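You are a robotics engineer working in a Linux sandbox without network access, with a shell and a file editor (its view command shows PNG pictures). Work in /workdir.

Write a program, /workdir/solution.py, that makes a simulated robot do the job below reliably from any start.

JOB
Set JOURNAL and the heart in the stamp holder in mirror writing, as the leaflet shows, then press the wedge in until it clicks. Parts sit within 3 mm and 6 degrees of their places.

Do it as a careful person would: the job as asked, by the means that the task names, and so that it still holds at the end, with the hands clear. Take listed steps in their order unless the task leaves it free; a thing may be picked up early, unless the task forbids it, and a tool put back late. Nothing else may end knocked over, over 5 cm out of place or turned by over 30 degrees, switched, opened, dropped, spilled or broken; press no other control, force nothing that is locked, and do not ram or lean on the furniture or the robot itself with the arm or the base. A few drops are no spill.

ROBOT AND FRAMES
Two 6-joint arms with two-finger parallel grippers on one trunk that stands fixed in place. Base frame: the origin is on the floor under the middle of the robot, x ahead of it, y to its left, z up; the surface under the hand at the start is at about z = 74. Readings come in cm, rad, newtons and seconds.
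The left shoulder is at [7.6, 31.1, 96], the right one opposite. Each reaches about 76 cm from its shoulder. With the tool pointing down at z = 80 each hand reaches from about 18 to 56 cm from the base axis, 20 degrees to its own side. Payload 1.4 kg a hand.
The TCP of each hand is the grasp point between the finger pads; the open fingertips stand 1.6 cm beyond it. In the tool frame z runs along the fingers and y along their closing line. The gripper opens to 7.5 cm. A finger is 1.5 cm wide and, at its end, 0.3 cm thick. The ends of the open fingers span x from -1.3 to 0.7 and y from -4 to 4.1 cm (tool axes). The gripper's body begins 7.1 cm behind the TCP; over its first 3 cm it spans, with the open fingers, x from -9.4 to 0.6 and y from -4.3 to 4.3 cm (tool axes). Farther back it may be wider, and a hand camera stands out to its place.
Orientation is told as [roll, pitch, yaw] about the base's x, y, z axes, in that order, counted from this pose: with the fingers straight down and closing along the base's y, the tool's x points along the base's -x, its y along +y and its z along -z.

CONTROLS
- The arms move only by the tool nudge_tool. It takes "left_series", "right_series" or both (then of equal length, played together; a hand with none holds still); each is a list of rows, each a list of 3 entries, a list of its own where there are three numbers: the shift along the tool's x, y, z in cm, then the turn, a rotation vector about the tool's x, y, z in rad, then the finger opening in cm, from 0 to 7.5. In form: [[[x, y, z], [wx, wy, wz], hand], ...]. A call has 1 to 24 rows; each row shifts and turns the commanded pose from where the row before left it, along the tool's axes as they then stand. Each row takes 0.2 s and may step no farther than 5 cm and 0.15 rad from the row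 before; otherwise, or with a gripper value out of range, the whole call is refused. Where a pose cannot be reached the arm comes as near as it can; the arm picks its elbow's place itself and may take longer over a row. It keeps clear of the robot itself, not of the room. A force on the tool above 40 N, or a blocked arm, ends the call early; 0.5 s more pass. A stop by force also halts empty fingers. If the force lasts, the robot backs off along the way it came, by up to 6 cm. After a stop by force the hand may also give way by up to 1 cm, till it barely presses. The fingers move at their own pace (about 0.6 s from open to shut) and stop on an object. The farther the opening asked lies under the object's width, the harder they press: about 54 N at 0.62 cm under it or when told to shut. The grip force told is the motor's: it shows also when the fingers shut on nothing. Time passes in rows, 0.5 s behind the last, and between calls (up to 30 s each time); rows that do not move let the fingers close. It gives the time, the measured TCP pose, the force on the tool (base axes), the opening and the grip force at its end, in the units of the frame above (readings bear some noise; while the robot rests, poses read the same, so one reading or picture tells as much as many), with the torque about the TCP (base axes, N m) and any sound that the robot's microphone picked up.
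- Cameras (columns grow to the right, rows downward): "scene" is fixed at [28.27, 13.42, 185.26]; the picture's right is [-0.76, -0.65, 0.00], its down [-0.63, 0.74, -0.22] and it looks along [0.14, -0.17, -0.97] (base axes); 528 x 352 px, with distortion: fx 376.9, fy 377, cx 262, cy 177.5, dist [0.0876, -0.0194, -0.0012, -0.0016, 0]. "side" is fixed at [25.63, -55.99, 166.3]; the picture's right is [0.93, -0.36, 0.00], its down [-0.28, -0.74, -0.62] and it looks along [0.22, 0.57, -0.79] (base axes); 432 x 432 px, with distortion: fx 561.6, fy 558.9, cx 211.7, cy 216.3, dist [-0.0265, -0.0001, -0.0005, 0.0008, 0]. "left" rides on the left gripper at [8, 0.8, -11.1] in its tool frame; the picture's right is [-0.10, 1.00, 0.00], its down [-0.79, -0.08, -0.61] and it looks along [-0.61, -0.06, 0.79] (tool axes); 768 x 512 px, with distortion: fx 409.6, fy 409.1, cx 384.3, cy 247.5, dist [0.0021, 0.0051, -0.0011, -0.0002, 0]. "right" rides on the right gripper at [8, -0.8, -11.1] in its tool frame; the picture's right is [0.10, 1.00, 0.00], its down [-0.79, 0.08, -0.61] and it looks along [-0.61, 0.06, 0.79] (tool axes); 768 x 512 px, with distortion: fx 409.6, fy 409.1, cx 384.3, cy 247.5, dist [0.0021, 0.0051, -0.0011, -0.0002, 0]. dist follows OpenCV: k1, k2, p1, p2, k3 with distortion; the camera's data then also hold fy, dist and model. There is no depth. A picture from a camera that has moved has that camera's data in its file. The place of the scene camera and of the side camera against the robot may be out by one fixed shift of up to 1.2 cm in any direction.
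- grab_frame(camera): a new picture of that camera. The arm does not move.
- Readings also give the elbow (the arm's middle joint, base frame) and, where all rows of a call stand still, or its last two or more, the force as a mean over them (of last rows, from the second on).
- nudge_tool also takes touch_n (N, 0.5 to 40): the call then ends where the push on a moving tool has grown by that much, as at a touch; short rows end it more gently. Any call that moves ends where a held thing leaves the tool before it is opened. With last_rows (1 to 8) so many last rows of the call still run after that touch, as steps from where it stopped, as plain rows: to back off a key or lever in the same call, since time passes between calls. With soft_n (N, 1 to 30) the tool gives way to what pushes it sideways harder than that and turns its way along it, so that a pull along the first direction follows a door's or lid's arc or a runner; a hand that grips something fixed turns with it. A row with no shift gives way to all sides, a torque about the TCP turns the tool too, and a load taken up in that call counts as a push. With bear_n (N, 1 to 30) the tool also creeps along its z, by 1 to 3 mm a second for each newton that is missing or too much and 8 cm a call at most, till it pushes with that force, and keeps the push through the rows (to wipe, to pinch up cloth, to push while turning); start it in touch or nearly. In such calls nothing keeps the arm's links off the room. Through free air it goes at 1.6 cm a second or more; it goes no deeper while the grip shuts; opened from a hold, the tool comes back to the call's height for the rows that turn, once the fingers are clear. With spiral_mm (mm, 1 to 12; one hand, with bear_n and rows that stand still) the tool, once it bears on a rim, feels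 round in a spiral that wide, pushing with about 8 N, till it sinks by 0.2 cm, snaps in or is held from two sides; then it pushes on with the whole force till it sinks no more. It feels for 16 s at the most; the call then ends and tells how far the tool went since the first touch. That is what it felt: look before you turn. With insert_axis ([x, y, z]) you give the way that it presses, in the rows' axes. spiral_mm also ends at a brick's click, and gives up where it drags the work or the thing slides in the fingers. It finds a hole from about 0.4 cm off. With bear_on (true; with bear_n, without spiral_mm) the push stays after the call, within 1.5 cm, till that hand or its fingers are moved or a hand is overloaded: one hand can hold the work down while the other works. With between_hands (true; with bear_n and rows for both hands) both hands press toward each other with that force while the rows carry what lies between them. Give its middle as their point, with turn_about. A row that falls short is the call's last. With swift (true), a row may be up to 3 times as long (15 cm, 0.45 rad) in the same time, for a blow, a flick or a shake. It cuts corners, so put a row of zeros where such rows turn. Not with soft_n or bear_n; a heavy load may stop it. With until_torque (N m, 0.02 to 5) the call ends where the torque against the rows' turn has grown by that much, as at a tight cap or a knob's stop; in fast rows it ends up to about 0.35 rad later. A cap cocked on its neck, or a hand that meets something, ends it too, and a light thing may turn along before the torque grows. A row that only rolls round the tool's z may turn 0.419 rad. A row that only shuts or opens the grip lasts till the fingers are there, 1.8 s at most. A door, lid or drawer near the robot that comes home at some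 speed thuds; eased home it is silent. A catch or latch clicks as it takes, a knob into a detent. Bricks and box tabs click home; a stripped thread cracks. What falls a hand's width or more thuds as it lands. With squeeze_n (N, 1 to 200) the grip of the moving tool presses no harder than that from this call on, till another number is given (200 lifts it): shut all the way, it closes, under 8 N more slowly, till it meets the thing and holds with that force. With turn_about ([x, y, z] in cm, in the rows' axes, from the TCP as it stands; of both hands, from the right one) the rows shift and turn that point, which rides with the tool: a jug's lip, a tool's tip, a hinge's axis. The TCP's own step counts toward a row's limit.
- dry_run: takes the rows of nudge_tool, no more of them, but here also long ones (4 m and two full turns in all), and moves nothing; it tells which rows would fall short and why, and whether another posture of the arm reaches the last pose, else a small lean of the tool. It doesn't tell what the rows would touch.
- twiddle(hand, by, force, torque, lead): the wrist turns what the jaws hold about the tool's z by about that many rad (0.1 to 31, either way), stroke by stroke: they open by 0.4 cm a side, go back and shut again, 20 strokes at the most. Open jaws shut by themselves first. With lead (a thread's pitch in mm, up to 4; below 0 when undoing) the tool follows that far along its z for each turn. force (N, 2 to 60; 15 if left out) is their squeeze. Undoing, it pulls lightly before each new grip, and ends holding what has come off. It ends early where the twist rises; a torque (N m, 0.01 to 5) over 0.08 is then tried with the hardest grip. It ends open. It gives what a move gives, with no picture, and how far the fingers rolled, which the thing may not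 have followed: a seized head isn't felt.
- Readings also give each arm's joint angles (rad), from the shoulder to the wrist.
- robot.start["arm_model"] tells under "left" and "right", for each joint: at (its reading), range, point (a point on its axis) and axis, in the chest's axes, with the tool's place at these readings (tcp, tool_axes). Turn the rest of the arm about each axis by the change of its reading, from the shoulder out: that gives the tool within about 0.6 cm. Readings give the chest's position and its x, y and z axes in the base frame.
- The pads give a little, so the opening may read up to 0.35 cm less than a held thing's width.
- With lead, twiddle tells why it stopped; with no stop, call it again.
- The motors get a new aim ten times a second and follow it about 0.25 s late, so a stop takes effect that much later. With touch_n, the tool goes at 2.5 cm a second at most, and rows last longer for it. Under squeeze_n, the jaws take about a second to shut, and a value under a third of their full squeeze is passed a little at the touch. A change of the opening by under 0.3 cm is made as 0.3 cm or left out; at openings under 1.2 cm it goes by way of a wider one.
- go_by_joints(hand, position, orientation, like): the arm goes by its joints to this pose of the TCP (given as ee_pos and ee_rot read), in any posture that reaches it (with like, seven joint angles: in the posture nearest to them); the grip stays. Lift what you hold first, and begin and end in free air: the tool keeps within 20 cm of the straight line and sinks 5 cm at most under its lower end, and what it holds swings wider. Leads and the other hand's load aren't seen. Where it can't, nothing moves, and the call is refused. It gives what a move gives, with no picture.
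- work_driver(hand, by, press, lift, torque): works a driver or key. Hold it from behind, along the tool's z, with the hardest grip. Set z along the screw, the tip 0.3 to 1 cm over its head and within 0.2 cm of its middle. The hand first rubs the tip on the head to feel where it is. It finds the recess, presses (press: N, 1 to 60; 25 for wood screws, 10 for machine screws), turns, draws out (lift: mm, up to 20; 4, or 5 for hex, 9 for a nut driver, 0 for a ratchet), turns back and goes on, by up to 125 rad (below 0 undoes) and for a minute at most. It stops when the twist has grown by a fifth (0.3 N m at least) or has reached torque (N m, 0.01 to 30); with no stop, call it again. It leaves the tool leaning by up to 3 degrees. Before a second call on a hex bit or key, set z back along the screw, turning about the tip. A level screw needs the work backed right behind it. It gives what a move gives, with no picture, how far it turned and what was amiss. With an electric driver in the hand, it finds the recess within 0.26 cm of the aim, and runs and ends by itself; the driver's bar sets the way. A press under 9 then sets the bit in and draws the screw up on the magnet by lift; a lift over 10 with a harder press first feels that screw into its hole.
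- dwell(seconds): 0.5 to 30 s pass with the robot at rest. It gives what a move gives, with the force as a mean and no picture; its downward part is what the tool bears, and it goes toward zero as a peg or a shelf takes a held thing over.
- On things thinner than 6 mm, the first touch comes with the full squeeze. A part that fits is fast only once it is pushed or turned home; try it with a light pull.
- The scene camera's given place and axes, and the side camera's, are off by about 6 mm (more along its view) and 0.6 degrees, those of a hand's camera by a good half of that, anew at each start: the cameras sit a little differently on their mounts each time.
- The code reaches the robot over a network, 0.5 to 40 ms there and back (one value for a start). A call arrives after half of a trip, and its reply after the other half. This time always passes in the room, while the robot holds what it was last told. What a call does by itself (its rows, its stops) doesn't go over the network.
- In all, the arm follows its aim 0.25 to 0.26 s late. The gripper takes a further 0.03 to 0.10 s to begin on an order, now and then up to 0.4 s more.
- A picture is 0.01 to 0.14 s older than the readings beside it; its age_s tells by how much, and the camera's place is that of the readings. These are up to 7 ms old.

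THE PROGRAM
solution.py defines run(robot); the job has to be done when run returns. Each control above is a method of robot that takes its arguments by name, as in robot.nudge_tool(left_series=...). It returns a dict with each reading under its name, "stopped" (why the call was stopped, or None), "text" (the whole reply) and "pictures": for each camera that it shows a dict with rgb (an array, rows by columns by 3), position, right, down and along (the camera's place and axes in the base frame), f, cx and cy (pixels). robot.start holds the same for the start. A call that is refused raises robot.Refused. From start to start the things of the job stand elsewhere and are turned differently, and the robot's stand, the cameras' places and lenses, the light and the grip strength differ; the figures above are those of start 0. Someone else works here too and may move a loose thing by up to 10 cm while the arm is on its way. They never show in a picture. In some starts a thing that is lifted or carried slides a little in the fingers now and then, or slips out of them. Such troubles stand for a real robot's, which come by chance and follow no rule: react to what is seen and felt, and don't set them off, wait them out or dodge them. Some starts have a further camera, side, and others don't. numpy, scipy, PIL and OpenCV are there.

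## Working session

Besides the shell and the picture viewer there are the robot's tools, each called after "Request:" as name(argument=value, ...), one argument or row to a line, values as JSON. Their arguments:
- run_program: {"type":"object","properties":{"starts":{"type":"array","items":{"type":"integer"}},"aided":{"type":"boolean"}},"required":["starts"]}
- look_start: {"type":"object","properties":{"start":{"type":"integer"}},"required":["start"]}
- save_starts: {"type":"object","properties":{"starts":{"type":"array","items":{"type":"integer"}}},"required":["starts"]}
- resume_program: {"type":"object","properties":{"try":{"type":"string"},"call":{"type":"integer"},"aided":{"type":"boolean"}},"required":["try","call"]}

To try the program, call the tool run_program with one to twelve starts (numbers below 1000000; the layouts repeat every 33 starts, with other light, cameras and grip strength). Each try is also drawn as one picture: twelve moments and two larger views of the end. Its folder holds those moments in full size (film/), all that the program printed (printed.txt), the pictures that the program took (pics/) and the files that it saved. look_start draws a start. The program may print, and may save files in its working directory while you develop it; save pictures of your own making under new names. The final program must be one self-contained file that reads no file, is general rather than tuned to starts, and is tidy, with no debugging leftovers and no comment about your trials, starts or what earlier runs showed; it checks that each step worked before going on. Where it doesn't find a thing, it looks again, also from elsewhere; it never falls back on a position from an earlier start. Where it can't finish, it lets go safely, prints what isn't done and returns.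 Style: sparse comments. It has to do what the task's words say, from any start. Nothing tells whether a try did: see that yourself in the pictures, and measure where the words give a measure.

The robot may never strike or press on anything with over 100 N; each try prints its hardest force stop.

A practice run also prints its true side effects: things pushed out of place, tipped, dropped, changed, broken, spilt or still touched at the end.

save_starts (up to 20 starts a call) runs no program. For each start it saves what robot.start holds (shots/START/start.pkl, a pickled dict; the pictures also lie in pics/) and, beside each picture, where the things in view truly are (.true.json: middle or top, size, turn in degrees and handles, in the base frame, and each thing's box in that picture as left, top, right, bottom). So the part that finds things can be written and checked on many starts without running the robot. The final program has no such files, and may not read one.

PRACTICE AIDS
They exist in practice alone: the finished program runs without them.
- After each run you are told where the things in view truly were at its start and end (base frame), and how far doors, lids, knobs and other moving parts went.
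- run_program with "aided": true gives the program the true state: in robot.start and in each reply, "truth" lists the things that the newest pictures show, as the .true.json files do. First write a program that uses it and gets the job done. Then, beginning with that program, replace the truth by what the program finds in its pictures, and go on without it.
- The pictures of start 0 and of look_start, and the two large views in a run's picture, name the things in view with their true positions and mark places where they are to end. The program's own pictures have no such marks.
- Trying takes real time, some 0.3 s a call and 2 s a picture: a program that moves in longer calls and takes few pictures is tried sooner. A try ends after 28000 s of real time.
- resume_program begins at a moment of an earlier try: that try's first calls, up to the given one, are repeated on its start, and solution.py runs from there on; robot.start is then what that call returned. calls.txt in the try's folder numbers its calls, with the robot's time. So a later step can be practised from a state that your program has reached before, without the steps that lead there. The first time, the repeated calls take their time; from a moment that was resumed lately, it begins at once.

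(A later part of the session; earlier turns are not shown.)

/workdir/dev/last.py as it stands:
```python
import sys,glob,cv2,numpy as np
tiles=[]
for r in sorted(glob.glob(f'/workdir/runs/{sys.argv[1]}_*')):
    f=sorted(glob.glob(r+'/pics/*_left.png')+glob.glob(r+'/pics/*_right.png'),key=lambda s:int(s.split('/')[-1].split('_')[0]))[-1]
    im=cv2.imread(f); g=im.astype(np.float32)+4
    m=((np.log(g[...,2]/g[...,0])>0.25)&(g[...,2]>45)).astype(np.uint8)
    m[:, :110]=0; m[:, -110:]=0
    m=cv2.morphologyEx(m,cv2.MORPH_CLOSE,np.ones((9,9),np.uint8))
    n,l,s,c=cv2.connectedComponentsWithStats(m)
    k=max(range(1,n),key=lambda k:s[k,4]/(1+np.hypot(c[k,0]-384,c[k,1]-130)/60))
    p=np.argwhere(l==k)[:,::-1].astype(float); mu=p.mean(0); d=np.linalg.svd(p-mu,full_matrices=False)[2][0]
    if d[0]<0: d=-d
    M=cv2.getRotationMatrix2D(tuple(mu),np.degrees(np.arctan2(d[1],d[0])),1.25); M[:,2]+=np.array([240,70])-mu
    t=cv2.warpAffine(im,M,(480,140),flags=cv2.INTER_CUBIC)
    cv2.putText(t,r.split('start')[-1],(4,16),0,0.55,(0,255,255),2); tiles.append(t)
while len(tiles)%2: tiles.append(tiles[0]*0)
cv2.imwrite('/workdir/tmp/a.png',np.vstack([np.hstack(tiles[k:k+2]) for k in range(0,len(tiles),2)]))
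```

Request:
run_program(
  starts=[201,202,203,204,205,206,207,208,209,210,211,212],
  aided=false,
)

```text
start 201: the program ran to its end; ended at 470 s after 308 calls; force stops 0; side effects: none; picture: runs/050_start201/film.png
truly, at the start (base frame, cm): stamp holder middle [49.8, 0.0, 75.0], turned 56.0 degrees; letter j block middle [51.8, 18.5, 75.6], turned -110.0 degrees; letter o block middle [46.1, 20.6, 75.6], turned -110.0 degrees; letter u block middle [51.7, -17.8, 75.6], turned -95.0 degrees; letter r block middle [57.6, -18.4, 75.6], turned -95.0 degrees; letter n block middle [48.0, 25.7, 75.6], turned -110.0 degrees; letter a block middle [55.6, 28.8, 75.6], turned -110.0 degrees; letter l block middle [49.9, 30.9, 75.6], turned -110.0 degrees; heart block middle [51.2, -23.3, 75.6], turned -95.0 degrees; locking wedge middle [50.7, -28.8, 75.5], turned -95.0 degrees; grey type tray middle [50.9, 24.7, 74.4], turned -110.0 degrees; letter t block middle [56.6, -29.3, 75.6], turned -95.0 degrees; letter e block middle [53.7, 23.7, 75.6], turned -110.0 degrees; white type tray middle [54.2, -23.6, 74.4], turned -95.0 degrees; letter s block middle [57.1, -23.9, 75.6], turned -95.0 degrees
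truly, at the end (base frame, cm): stamp holder middle [31.8, -0.5, 75.0], turned -89.0 degrees; letter j block middle [31.8, -6.7, 76.2], turned -89.0 degrees; letter o block middle [31.8, -5.3, 76.2], turned -89.0 degrees; letter u block middle [31.8, -3.6, 76.2], turned -89.0 degrees; letter r block middle [31.8, -2.0, 76.2], turned -89.0 degrees; letter n block middle [31.8, -0.3, 76.2], turned -89.0 degrees; letter a block middle [31.8, 1.3, 76.2], turned -89.0 degrees; letter l block middle [31.7, 2.8, 76.2], turned -89.0 degrees; heart block middle [31.7, 4.3, 76.2], turned -89.0 degrees; locking wedge middle [31.7, 5.8, 76.1], turned 90.0 degrees; grey type tray middle [50.9, 24.7, 74.4], turned -110.0 degrees; letter t block middle [56.6, -29.3, 75.6], turned -95.0 degrees; letter e block middle [53.7, 23.7, 75.6], turned -110.0 degrees; white type tray middle [54.2, -23.6, 74.4], turned -95.0 degrees; letter s block middle [57.1, -23.9, 75.6], turned -95.0 degrees
done

start 202: the program ran to its end; ended at 441 s after 278 calls; force stops 0; side effects: none; picture: runs/050_start202/film.png
truly, at the start (base frame, cm): stamp holder middle [56.4, 2.2, 75.0], turned -174.0 degrees; letter j block middle [48.1, 15.4, 75.6], turned -125.0 degrees; letter o block middle [43.2, 18.8, 75.6], turned -125.0 degrees; letter u block middle [36.4, -16.5, 75.6], turned -69.0 degrees; letter r block middle [42.0, -14.4, 75.6], turned -69.0 degrees; letter n block middle [46.3, 23.3, 75.6], turned -125.0 degrees; letter a block middle [54.4, 24.4, 75.6], turned -125.0 degrees; letter l block middle [49.5, 27.8, 75.6], turned -125.0 degrees; heart block middle [38.4, -21.7, 75.6], turned -69.0 degrees; locking wedge middle [40.4, -26.8, 75.5], turned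 -69.0 degrees; letter s block middle [44.0, -19.5, 75.6], turned -69.0 degrees; white type tray middle [41.2, -20.6, 74.4], turned -69.0 degrees; letter t block middle [46.0, -24.6, 75.6], turned -69.0 degrees; letter e block middle [51.3, 19.9, 75.6], turned -125.0 degrees; grey type tray middle [48.8, 21.6, 74.4], turned -125.0 degrees
truly, at the end (base frame, cm): stamp holder middle [31.0, -1.2, 75.0], turned -89.0 degrees; letter j block middle [31.1, -7.5, 76.2], turned -89.0 degrees; letter o block middle [31.1, -6.0, 76.2], turned -89.0 degrees; letter u block middle [31.1, -4.3, 76.2], turned -89.0 degrees; letter r block middle [31.1, -2.7, 76.2], turned -89.0 degrees; letter n block middle [31.1, -1.0, 76.2], turned -89.0 degrees; letter a block middle [31.0, 0.6, 76.2], turned -89.0 degrees; letter l block middle [31.0, 2.1, 76.2], turned -89.0 degrees; heart block middle [31.0, 3.6, 76.2], turned -89.0 degrees; locking wedge middle [31.0, 5.1, 76.1], turned 91.0 degrees; letter t block middle [46.0, -24.6, 75.6], turned -69.0 degrees; white type tray middle [41.2, -20.6, 74.4], turned -69.0 degrees; letter s block middle [44.0, -19.5, 75.6], turned -69.0 degrees; grey type tray middle [48.8, 21.6, 74.4], turned -125.0 degrees; letter e block middle [51.3, 19.9, 75.6], turned -125.0 degrees
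done

start 203: the program ran to its end; ended at 468 s after 313 calls; force stops 0; side effects: none; picture: runs/050_start203/film.png
truly, at the start (base frame, cm): stamp holder middle [48.7, 2.4, 75.0], turned 45.0 degrees; letter j block middle [58.2, 22.3, 75.6], turned -94.0 degrees; letter o block middle [52.3, 22.8, 75.6], turned -94.0 degrees; letter u block middle [48.5, -15.6, 75.6], turned -108.0 degrees; letter r block middle [54.2, -17.5, 75.6], turned -108.0 degrees; letter n block middle [52.7, 28.3, 75.6], turned -94.0 degrees; letter a block middle [59.1, 33.3, 75.6], turned -94.0 degrees; letter l block middle [53.1, 33.8, 75.6], turned -94.0 degrees; heart block middle [46.8, -20.8, 75.6], turned -108.0 degrees; locking wedge middle [45.1, -26.1, 75.5], turned -108.0 degrees; letter t block middle [50.8, -27.9, 75.6], turned -108.0 degrees; white type tray middle [49.6, -21.8, 74.4], turned -108.0 degrees; letter s block middle [52.5, -22.7, 75.6], turned -108.0 degrees; grey type tray middle [55.7, 28.0, 74.4], turned -94.0 degrees; letter e block middle [58.7, 27.8, 75.6], turned -94.0 degrees
truly, at the end (base frame, cm): stamp holder middle [31.2, -1.1, 75.0], turned -90.0 degrees; letter j block middle [31.2, -7.5, 76.2], turned -90.0 degrees; letter o block middle [31.2, -6.0, 76.2], turned -91.0 degrees; letter u block middle [31.2, -4.3, 76.2], turned -91.0 degrees; letter r block middle [31.2, -2.7, 76.2], turned -91.0 degrees; letter n block middle [31.2, -1.0, 76.2], turned -91.0 degrees; letter a block middle [31.2, 0.6, 76.2], turned -91.0 degrees; letter l block middle [31.2, 2.1, 76.2], turned -91.0 degrees; heart block middle [31.3, 3.6, 76.2], turned -91.0 degrees; locking wedge middle [31.3, 5.2, 76.1], turned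 -90.0 degrees; letter t block middle [50.8, -27.9, 75.6], turned -108.0 degrees; white type tray middle [49.6, -21.8, 74.4], turned -108.0 degrees; letter s block middle [52.5, -22.7, 75.6], turned -108.0 degrees; grey type tray middle [55.7, 28.0, 74.4], turned -94.0 degrees; letter e block middle [58.7, 27.8, 75.6], turned -94.0 degrees
done

start 204: the program ran to its end; ended at 473 s after 306 calls; force stops 0; side effects: none; picture: runs/050_start204/film.png
truly, at the start (base frame, cm): stamp holder middle [62.4, -7.7, 75.0], turned 57.0 degrees; letter j block middle [49.2, 7.1, 75.6], turned -101.0 degrees; letter o block middle [43.3, 8.3, 75.6], turned -101.0 degrees; letter u block middle [57.2, -26.5, 75.6], turned -83.0 degrees; letter r block middle [63.1, -25.7, 75.6], turned -83.0 degrees; letter n block middle [44.4, 13.7, 75.6], turned -101.0 degrees; letter a block middle [51.4, 17.9, 75.6], turned -101.0 degrees; letter l block middle [45.5, 19.1, 75.6], turned -101.0 degrees; heart block middle [57.9, -32.0, 75.6], turned -83.0 degrees; locking wedge middle [58.6, -37.4, 75.5], turned -83.0 degrees; grey type tray middle [47.3, 13.1, 74.4], turned -101.0 degrees; letter e block middle [50.3, 12.5, 75.6], turned -101.0 degrees
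truly, at the end (base frame, cm): stamp holder middle [30.6, -0.5, 75.0], turned -89.0 degrees; letter j block middle [30.7, -6.9, 76.2], turned -89.0 degrees; letter o block middle [30.6, -5.4, 76.2], turned -89.0 degrees; letter u block middle [30.6, -3.8, 76.2], turned -89.0 degrees; letter r block middle [30.6, -2.2, 76.2], turned -89.0 degrees; letter n block middle [30.6, -0.5, 76.2], turned -89.0 degrees; letter a block middle [30.6, 1.1, 76.2], turned -89.0 degrees; letter l block middle [30.5, 2.6, 76.2], turned -89.0 degrees; heart block middle [30.5, 4.1, 76.2], turned -89.0 degrees; locking wedge middle [30.5, 5.7, 76.1], turned -89.0 degrees; white type tray middle [60.9, -31.6, 74.4], turned -83.0 degrees; letter t block middle [64.6, -36.6, 75.6], turned -83.0 degrees
done

start 205: the program ran to its end; ended at 491 s after 314 calls; force stops 0; side effects: none; picture: runs/050_start205/film.png
truly, at the start (base frame, cm): stamp holder middle [57.5, 2.4, 75.0], turned 104.0 degrees; letter j block middle [57.0, 22.4, 75.6], turned -95.0 degrees; letter o block middle [51.0, 23.0, 75.6], turned -95.0 degrees; letter u block middle [42.6, -20.5, 75.6], turned -93.0 degrees; letter r block middle [48.6, -20.7, 75.6], turned -93.0 degrees; letter n block middle [51.5, 28.5, 75.6], turned -95.0 degrees; letter a block middle [58.0, 33.4, 75.6], turned -95.0 degrees; letter l block middle [52.0, 33.9, 75.6], turned -95.0 degrees; heart block middle [42.4, -26.0, 75.6], turned -93.0 degrees; locking wedge middle [42.1, -31.5, 75.5], turned -93.0 degrees; white type tray middle [45.4, -26.1, 74.4], turned -93.0 degrees; letter s block middle [48.4, -26.2, 75.6], turned -93.0 degrees; letter t block middle [48.1, -31.7, 75.6], turned -93.0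 degrees; grey type tray middle [54.5, 28.2, 74.4], turned -95.0 degrees
truly, at the end (base frame, cm): stamp holder middle [30.7, -1.4, 75.0], turned -92.0 degrees; letter j block middle [30.5, -7.8, 76.2], turned -92.0 degrees; letter o block middle [30.5, -6.3, 76.2], turned -92.0 degrees; letter u block middle [30.6, -4.7, 76.2], turned -92.0 degrees; letter r block middle [30.6, -3.1, 76.2], turned -92.0 degrees; letter n block middle [30.7, -1.4, 76.2], turned -92.0 degrees; letter a block middle [30.7, 0.2, 76.2], turned -92.0 degrees; letter l block middle [30.8, 1.7, 76.2], turned -92.0 degrees; heart block middle [30.8, 3.2, 76.2], turned -92.0 degrees; locking wedge middle [30.9, 4.8, 76.1], turned 89.0 degrees; letter t block middle [48.1, -31.7, 75.6], turned -93.0 degrees; white type tray middle [45.4, -26.1, 74.4], turned -93.0 degrees; letter s block middle [48.4, -26.2, 75.6], turned -93.0 degrees; grey type tray middle [54.5, 28.2, 74.4], turned -95.0 degrees; letter e block middle [57.5, 27.9, 75.6], turned -95.0 degrees
done

start 206: the program ran to its end; ended at 394 s after 262 calls; force stops 0; side effects: none; picture: runs/050_start206/film.png
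truly, at the start (base frame, cm): stamp holder middle [51.2, 0.3, 75.0], turned -165.0 degrees; letter j block middle [50.6, 14.1, 75.6], turned -89.0 degrees; letter o block middle [44.6, 14.0, 75.6], turned -89.0 degrees; letter u block middle [38.5, -11.0, 75.6], turned -99.0 degrees; letter r block middle [44.4, -11.9, 75.6], turned -99.0 degrees; letter n block middle [44.4, 19.5, 75.6], turned -89.0 degrees; letter a block middle [50.3, 25.1, 75.6], turned -89.0 degrees; letter l block middle [44.3, 25.0, 75.6], turned -89.0 degrees; heart block middle [37.6, -16.4, 75.6], turned -99.0 degrees; locking wedge middle [36.7, -21.8, 75.5], turned -99.0 degrees; grey type tray middle [47.4, 19.5, 74.4], turned -89.0 degrees; letter e block middle [50.4, 19.6, 75.6], turned -89.0 degrees; white type tray middle [40.5, -16.9, 74.4], turned -99.0 degrees; letter s block middle [43.5, -17.4, 75.6], turned -99.0 degrees; letter t block middle [42.6, -22.8, 75.6], turned -99.0 degrees
truly, at the end (base frame, cm): stamp holder middle [30.1, -1.4, 75.0], turned -89.0 degrees; letter j block middle [30.2, -7.7, 76.2], turned -89.0 degrees; letter o block middle [30.2, -6.3, 76.2], turned -89.0 degrees; letter u block middle [30.2, -4.6, 76.2], turned -89.0 degrees; letter r block middle [30.1, -3.0, 76.2], turned -89.0 degrees; letter n block middle [30.1, -1.3, 76.2], turned -89.0 degrees; letter a block middle [30.1, 0.3, 76.2], turned -89.0 degrees; letter l block middle [30.1, 1.8, 76.2], turned -89.0 degrees; heart block middle [30.0, 3.3, 76.2], turned -89.0 degrees; locking wedge middle [30.0, 4.9, 76.1], turned -90.0 degrees; letter t block middle [42.6, -22.8, 75.6], turned -99.0 degrees; white type tray middle [40.5, -16.9, 74.4], turned -99.0 degrees; letter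 s block middle [43.5, -17.4, 75.6], turned -99.0 degrees; grey type tray middle [47.4, 19.5, 74.4], turned -89.0 degrees; letter e block middle [50.4, 19.6, 75.6], turned -89.0 degrees
done

start 207: the program ran to its end; ended at 399 s after 249 calls; force stops 0; side effects: none; picture: runs/050_start207/film.png
truly, at the start (base frame, cm): stamp holder middle [53.2, 1.9, 75.0], turned -142.0 degrees; letter j block middle [48.2, 23.5, 75.6], turned -106.0 degrees; letter o block middle [42.4, 25.2, 75.6], turned -106.0 degrees; letter u block middle [42.5, -16.9, 75.6], turned -72.0 degrees; letter r block middle [48.2, -15.1, 75.6], turned -72.0 degrees; letter n block middle [44.0, 30.4, 75.6], turned -106.0 degrees; letter a block middle [51.3, 34.0, 75.6], turned -106.0 degrees; letter l block middle [45.5, 35.7, 75.6], turned -106.0 degrees; heart block middle [44.2, -22.2, 75.6], turned -72.0 degrees; locking wedge middle [45.9, -27.4, 75.5], turned -72.0 degrees; grey type tray middle [46.8, 29.6, 74.4], turned -106.0 degrees; letter e block middle [49.7, 28.8, 75.6], turned -106.0 degrees; white type tray middle [47.0, -21.2, 74.4], turned -72.0 degrees; letter s block middle [49.9, -20.3, 75.6], turned -72.0 degrees; letter t block middle [51.6, -25.5, 75.6], turned -72.0 degrees
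truly, at the end (base frame, cm): stamp holder middle [30.5, -1.3, 75.0], turned -90.0 degrees; letter j block middle [30.5, -7.6, 76.2], turned -90.0 degrees; letter o block middle [30.5, -6.2, 76.2], turned -90.0 degrees; letter u block middle [30.5, -4.5, 76.2], turned -90.0 degrees; letter r block middle [30.5, -2.9, 76.2], turned -90.0 degrees; letter n block middle [30.5, -1.2, 76.2], turned -90.0 degrees; letter a block middle [30.5, 0.4, 76.2], turned -90.0 degrees; letter l block middle [30.5, 1.9, 76.2], turned -90.0 degrees; heart block middle [30.5, 3.4, 76.2], turned -90.0 degrees; locking wedge middle [30.5, 5.0, 76.1], turned 92.0 degrees; grey type tray middle [46.8, 29.6, 74.4], turned -106.0 degrees; letter e block middle [49.7, 28.8, 75.6], turned -106.0 degrees; letter t block middle [51.6, -25.5, 75.6], turned -72.0 degrees; white type tray middle [47.0, -21.2, 74.4], turned -72.0 degrees; letter s block middle [49.9, -20.3, 75.6], turned -72.0 degrees
done

start 208: the program ran to its end; ended at 459 s after 295 calls; force stops 0; side effects: none; picture: runs/050_start208/film.png
truly, at the start (base frame, cm): stamp holder middle [38.0, -5.6, 75.0], turned -66.0 degrees; letter j block middle [52.3, 20.5, 75.6], turned -58.0 degrees; letter o block middle [47.3, 17.3, 75.6], turned -58.0 degrees; letter u block middle [46.6, -26.8, 75.6], turned -122.0 degrees; letter r block middle [51.7, -30.0, 75.6], turned -122.0 degrees; letter n block middle [44.3, 21.9, 75.6], turned -58.0 degrees; letter a block middle [46.5, 29.8, 75.6], turned -58.0 degrees; letter l block middle [41.4, 26.6, 75.6], turned -58.0 degrees; heart block middle [43.7, -31.4, 75.6], turned -122.0 degrees; locking wedge middle [40.8, -36.1, 75.5], turned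 -122.0 degrees; grey type tray middle [46.9, 23.5, 74.4], turned -58.0 degrees; letter e block middle [49.4, 25.1, 75.6], turned -58.0 degrees; letter t block middle [45.8, -39.3, 75.6], turned -122.0 degrees; letter s block middle [48.8, -34.6, 75.6], turned -122.0 degrees; white type tray middle [46.2, -33.0, 74.4], turned -122.0 degrees
truly, at the end (base frame, cm): stamp holder middle [29.7, -1.4, 75.0], turned -88.0 degrees; letter j block middle [29.9, -7.8, 76.2], turned -88.0 degrees; letter o block middle [29.8, -6.3, 76.2], turned -88.0 degrees; letter u block middle [29.8, -4.6, 76.2], turned -88.0 degrees; letter r block middle [29.8, -3.0, 76.2], turned -88.0 degrees; letter n block middle [29.7, -1.3, 76.2], turned -88.0 degrees; letter a block middle [29.6, 0.3, 76.2], turned -88.0 degrees; letter l block middle [29.6, 1.8, 76.2], turned -88.0 degrees; heart block middle [29.6, 3.3, 76.2], turned -88.0 degrees; locking wedge middle [29.5, 4.9, 76.1], turned -88.0 degrees; letter t block middle [45.8, -39.3, 75.6], turned -122.0 degrees; white type tray middle [46.2, -33.0, 74.4], turned -122.0 degrees; letter s block middle [48.8, -34.6, 75.6], turned -122.0 degrees; letter e block middle [49.4, 25.1, 75.6], turned -58.0 degrees; grey type tray middle [46.9, 23.5, 74.4], turned -58.0 degrees
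done

start 209: the program ran to its end; ended at 520 s after 338 calls; force stops 0; side effects: none; picture: runs/050_start209/film.png
truly, at the start (base frame, cm): stamp holder middle [56.3, -3.6, 75.0], turned -163.0 degrees; letter j block middle [59.9, 17.8, 75.6], turned -60.0 degrees; letter o block middle [54.7, 14.8, 75.6], turned -60.0 degrees; letter u block middle [52.6, -19.9, 75.6], turned -102.0 degrees; letter r block middle [58.5, -21.1, 75.6], turned -102.0 degrees; letter n block middle [52.0, 19.6, 75.6], turned -60.0 degrees; letter a block middle [54.5, 27.4, 75.6], turned -60.0 degrees; letter l block middle [49.3, 24.4, 75.6], turned -60.0 degrees; heart block middle [51.5, -25.3, 75.6], turned -102.0 degrees; locking wedge middle [50.4, -30.7, 75.5], turned -102.0 degrees; letter t block middle [56.3, -31.9, 75.6], turned -102.0 degrees; white type tray middle [54.5, -25.9, 74.4], turned -102.0 degrees; letter s block middle [57.4, -26.5, 75.6], turned -102.0 degrees
truly, at the end (base frame, cm): stamp holder middle [29.4, -3.8, 75.0], turned -92.0 degrees; letter j block middle [29.2, -10.2, 76.2], turned -91.0 degrees; letter o block middle [29.3, -8.7, 76.2], turned -92.0 degrees; letter u block middle [29.3, -7.0, 76.2], turned -92.0 degrees; letter r block middle [29.4, -5.4, 76.2], turned -92.0 degrees; letter n block middle [29.4, -3.7, 76.2], turned -92.0 degrees; letter a block middle [29.5, -2.1, 76.2], turned -92.0 degrees; letter l block middle [29.5, -0.6, 76.2], turned -92.0 degrees; heart block middle [29.5, 0.9, 76.2], turned -92.0 degrees; locking wedge middle [29.6, 2.5, 76.1], turned 88.0 degrees; letter t block middle [56.3, -31.9, 75.6], turned -102.0 degrees; white type tray middle [54.5, -25.9, 74.4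], turned -102.0 degrees; letter s block middle [57.4, -26.5, 75.6], turned -102.0 degrees; grey type tray middle [54.6, 21.1, 74.4], turned -60.0 degrees
done

start 210: the program ran to its end; ended at 505 s after 331 calls; force stops 0; side effects: none; picture: runs/050_start210/film.png
truly, at the start (base frame, cm): stamp holder middle [52.5, 11.9, 75.0], turned 2.0 degrees; letter j block middle [43.8, 24.1, 75.6], turned -129.0 degrees; letter o block middle [39.2, 27.9, 75.6], turned -129.0 degrees; letter u block middle [47.8, -6.5, 75.6], turned -69.0 degrees; letter r block middle [53.4, -4.4, 75.6], turned -69.0 degrees; letter n block middle [42.7, 32.1, 75.6], turned -129.0 degrees; letter a block middle [50.8, 32.6, 75.6], turned -129.0 degrees; letter l block middle [46.2, 36.4, 75.6], turned -129.0 degrees; heart block middle [49.7, -11.6, 75.6], turned -69.0 degrees; locking wedge middle [51.7, -16.8, 75.5], turned -69.0 degrees; grey type tray middle [45.0, 30.2, 74.4], turned -129.0 degrees; letter e block middle [47.3, 28.3, 75.6], turned -129.0 degrees
truly, at the end (base frame, cm): stamp holder middle [30.0, -0.7, 75.0], turned -90.0 degrees; letter j block middle [30.0, -7.0, 76.2], turned -90.0 degrees; letter o block middle [30.0, -5.5, 76.2], turned -90.0 degrees; letter u block middle [30.0, -3.9, 76.2], turned -90.0 degrees; letter r block middle [30.0, -2.3, 76.2], turned -90.0 degrees; letter n block middle [30.0, -0.6, 76.2], turned -90.0 degrees; letter a block middle [30.0, 1.0, 76.2], turned -90.0 degrees; letter l block middle [30.0, 2.5, 76.2], turned -90.0 degrees; heart block middle [30.0, 4.0, 76.2], turned -90.0 degrees; locking wedge middle [30.0, 5.6, 76.1], turned 90.0 degrees; grey type tray middle [45.0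, 30.2, 74.4], turned -129.0 degrees; letter e block middle [47.3, 28.3, 75.6], turned -129.0 degrees
done

start 211: the program ran to its end; ended at 511 s after 325 calls; force stops 0; side effects: none; picture: runs/050_start211/film.png
truly, at the start (base frame, cm): stamp holder middle [63.8, 0.1, 75.0], turned -134.0 degrees; letter j block middle [60.9, 23.7, 75.6], turned -65.0 degrees; letter o block middle [55.5, 21.2, 75.6], turned -65.0 degrees; letter u block middle [44.3, -19.7, 75.6], turned -64.0 degrees; letter r block middle [49.6, -17.0, 75.6], turned -64.0 degrees; letter n block middle [53.1, 26.2, 75.6], turned -65.0 degrees; letter a block middle [56.2, 33.7, 75.6], turned -65.0 degrees; letter l block middle [50.8, 31.2, 75.6], turned -65.0 degrees; heart block middle [46.7, -24.6, 75.6], turned -64.0 degrees; locking wedge middle [49.1, -29.6, 75.5], turned -64.0 degrees; white type tray middle [49.4, -23.3, 74.4], turned -64.0 degrees; letter s block middle [52.1, -22.0, 75.6], turned -64.0 degrees; letter t block middle [54.5, -26.9, 75.6], turned -64.0 degrees; grey type tray middle [55.8, 27.4, 74.4], turned -65.0 degrees; letter e block middle [58.6, 28.7, 75.6], turned -65.0 degrees
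truly, at the end (base frame, cm): stamp holder middle [31.1, -0.7, 75.0], turned -89.0 degrees; letter j block middle [31.2, -7.0, 76.2], turned -89.0 degrees; letter o block middle [31.2, -5.6, 76.2], turned -89.0 degrees; letter u block middle [31.1, -3.9, 76.2], turned -89.0 degrees; letter r block middle [31.1, -2.3, 76.2], turned -89.0 degrees; letter n block middle [31.1, -0.6, 76.2], turned -89.0 degrees; letter a block middle [31.1, 1.0, 76.2], turned -89.0 degrees; letter l block middle [31.1, 2.5, 76.2], turned -89.0 degrees; heart block middle [31.0, 4.0, 76.2], turned -89.0 degrees; locking wedge middle [31.0, 5.5, 76.1], turned 90.0 degrees; white type tray middle [49.4, -23.3, 74.4], turned -64.0 degrees; letter t block middle [54.5, -26.9, 75.6], turned -64.0 degrees; letter s block middle [52.1, -22.0, 75.6], turned -64.0 degrees; grey type tray middle [55.8, 27.4, 74.4], turned -65.0 degrees; letter e block middle [58.6, 28.7, 75.6], turned -65.0 degrees
done

start 212: the program ran to its end; ended at 513 s after 332 calls; force stops 0; side effects: none; picture: runs/050_start212/film.png
truly, at the start (base frame, cm): stamp holder middle [42.0, 14.6, 75.0], turned 64.0 degrees; letter j block middle [66.0, 9.5, 75.6], turned -74.0 degrees; letter o block middle [60.2, 7.8, 75.6], turned -74.0 degrees; letter u block middle [41.0, -18.4, 75.6], turned -72.0 degrees; letter r block middle [46.7, -16.6, 75.6], turned -72.0 degrees; letter n block middle [58.6, 13.1, 75.6], turned -74.0 degrees; letter a block middle [62.8, 20.1, 75.6], turned -74.0 degrees; letter l block middle [57.1, 18.4, 75.6], turned -74.0 degrees; heart block middle [42.6, -23.6, 75.6], turned -72.0 degrees; locking wedge middle [44.3, -28.9, 75.5], turned -72.0 degrees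; letter t block middle [50.0, -27.0, 75.6], turned -72.0 degrees; white type tray middle [45.5, -22.7, 74.4], turned -72.0 degrees; letter s block middle [48.4, -21.8, 75.6], turned -72.0 degrees
truly, at the end (base frame, cm): stamp holder middle [30.6, -1.2, 75.0], turned -90.0 degrees; letter j block middle [30.7, -7.6, 76.2], turned -90.0 degrees; letter o block middle [30.6, -6.1, 76.2], turned -90.0 degrees; letter u block middle [30.6, -4.4, 76.2], turned -90.0 degrees; letter r block middle [30.6, -2.8, 76.2], turned -90.0 degrees; letter n block middle [30.6, -1.2, 76.2], turned -90.0 degrees; letter a block middle [30.6, 0.5, 76.2], turned -90.0 degrees; letter l block middle [30.6, 2.0, 76.2], turned -90.0 degrees; heart block middle [30.6, 3.4, 76.2], turned -90.0 degrees; locking wedge middle [30.6, 5.1, 76.1], turned 91.0 degrees; letter t block middle [50.0, -27.0, 75.6], turned -72.0 degrees; white type tray middle [45.5, -22.7, 74.4], turned -72.0 degrees; letter s block middle [48.4, -21.8, 75.6], turned -72.0 degrees
done
```

```bash
cd /workdir && md5sum solution.py tmp/solution_050.py && wc -l solution.py && python dev/last.py 050 && ls tmp/a.png
```

```text
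eec63b1497bfbd686f2733916f631441  solution.py
eec63b1497bfbd686f2733916f631441  tmp/solution_050.py
1733 solution.py
tmp/a.png
```

View /workdir/tmp/a.png

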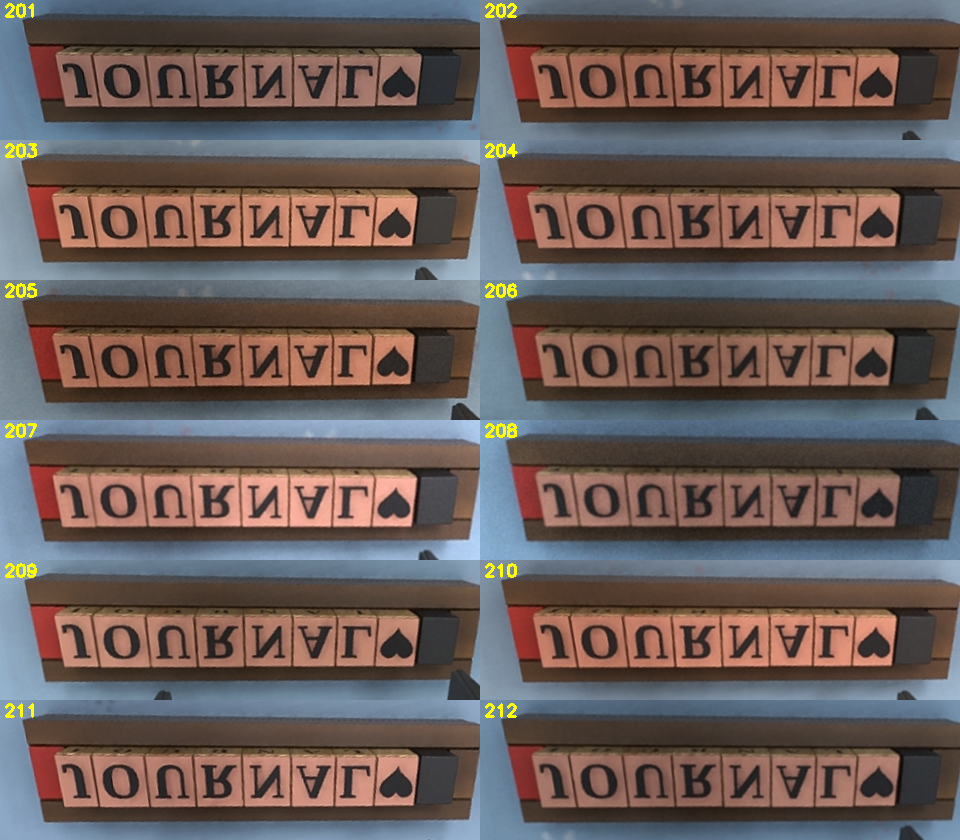

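```bash
cd /workdir && cat dev/last.py && ls && ls tries 2>/dev/null | tail -20
```

```text
import sys,glob,cv2,numpy as np
tiles=[]
for r in sorted(glob.glob(f'/workdir/runs/{sys.argv[1]}_*')):
    f=sorted(glob.glob(r+'/pics/*_left.png')+glob.glob(r+'/pics/*_right.png'),key=lambda s:int(s.split('/')[-1].split('_')[0]))[-1]
    im=cv2.imread(f); g=im.astype(np.float32)+4
    m=((np.log(g[...,2]/g[...,0])>0.25)&(g[...,2]>45)).astype(np.uint8)
    m[:, :110]=0; m[:, -110:]=0
    m=cv2.morphologyEx(m,cv2.MORPH_CLOSE,np.ones((9,9),np.uint8))
    n,l,s,c=cv2.connectedComponentsWithStats(m)
    k=max(range(1,n),key=lambda k:s[k,4]/(1+np.hypot(c[k,0]-384,c[k,1]-130)/60))
    p=np.argwhere(l==k)[:,::-1].astype(float); mu=p.mean(0); d=np.linalg.svd(p-mu,full_matrices=False)[2][0]
    if d[0]<0: d=-d
    M=cv2.getRotationMatrix2D(tuple(mu),np.degrees(np.arctan2(d[1],d[0])),1.25); M[:,2]+=np.array([240,70])-mu
    t=cv2.warpAffine(im,M,(480,140),flags=cv2.INTER_CUBIC)
    cv2.putText(t,r.split('start')[-1],(4,16),0,0.55,(0,255,255),2); tiles.append(t)
while len(tiles)%2: tiles.append(tiles[0]*0)
cv2.imwrite('/workdir/tmp/a.png',np.vstack([np.hstack(tiles[k:k+2]) for k in range(0,len(tiles),2)]))
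dev
pics
runs
shots
solution.py
src
start0
tmp
```

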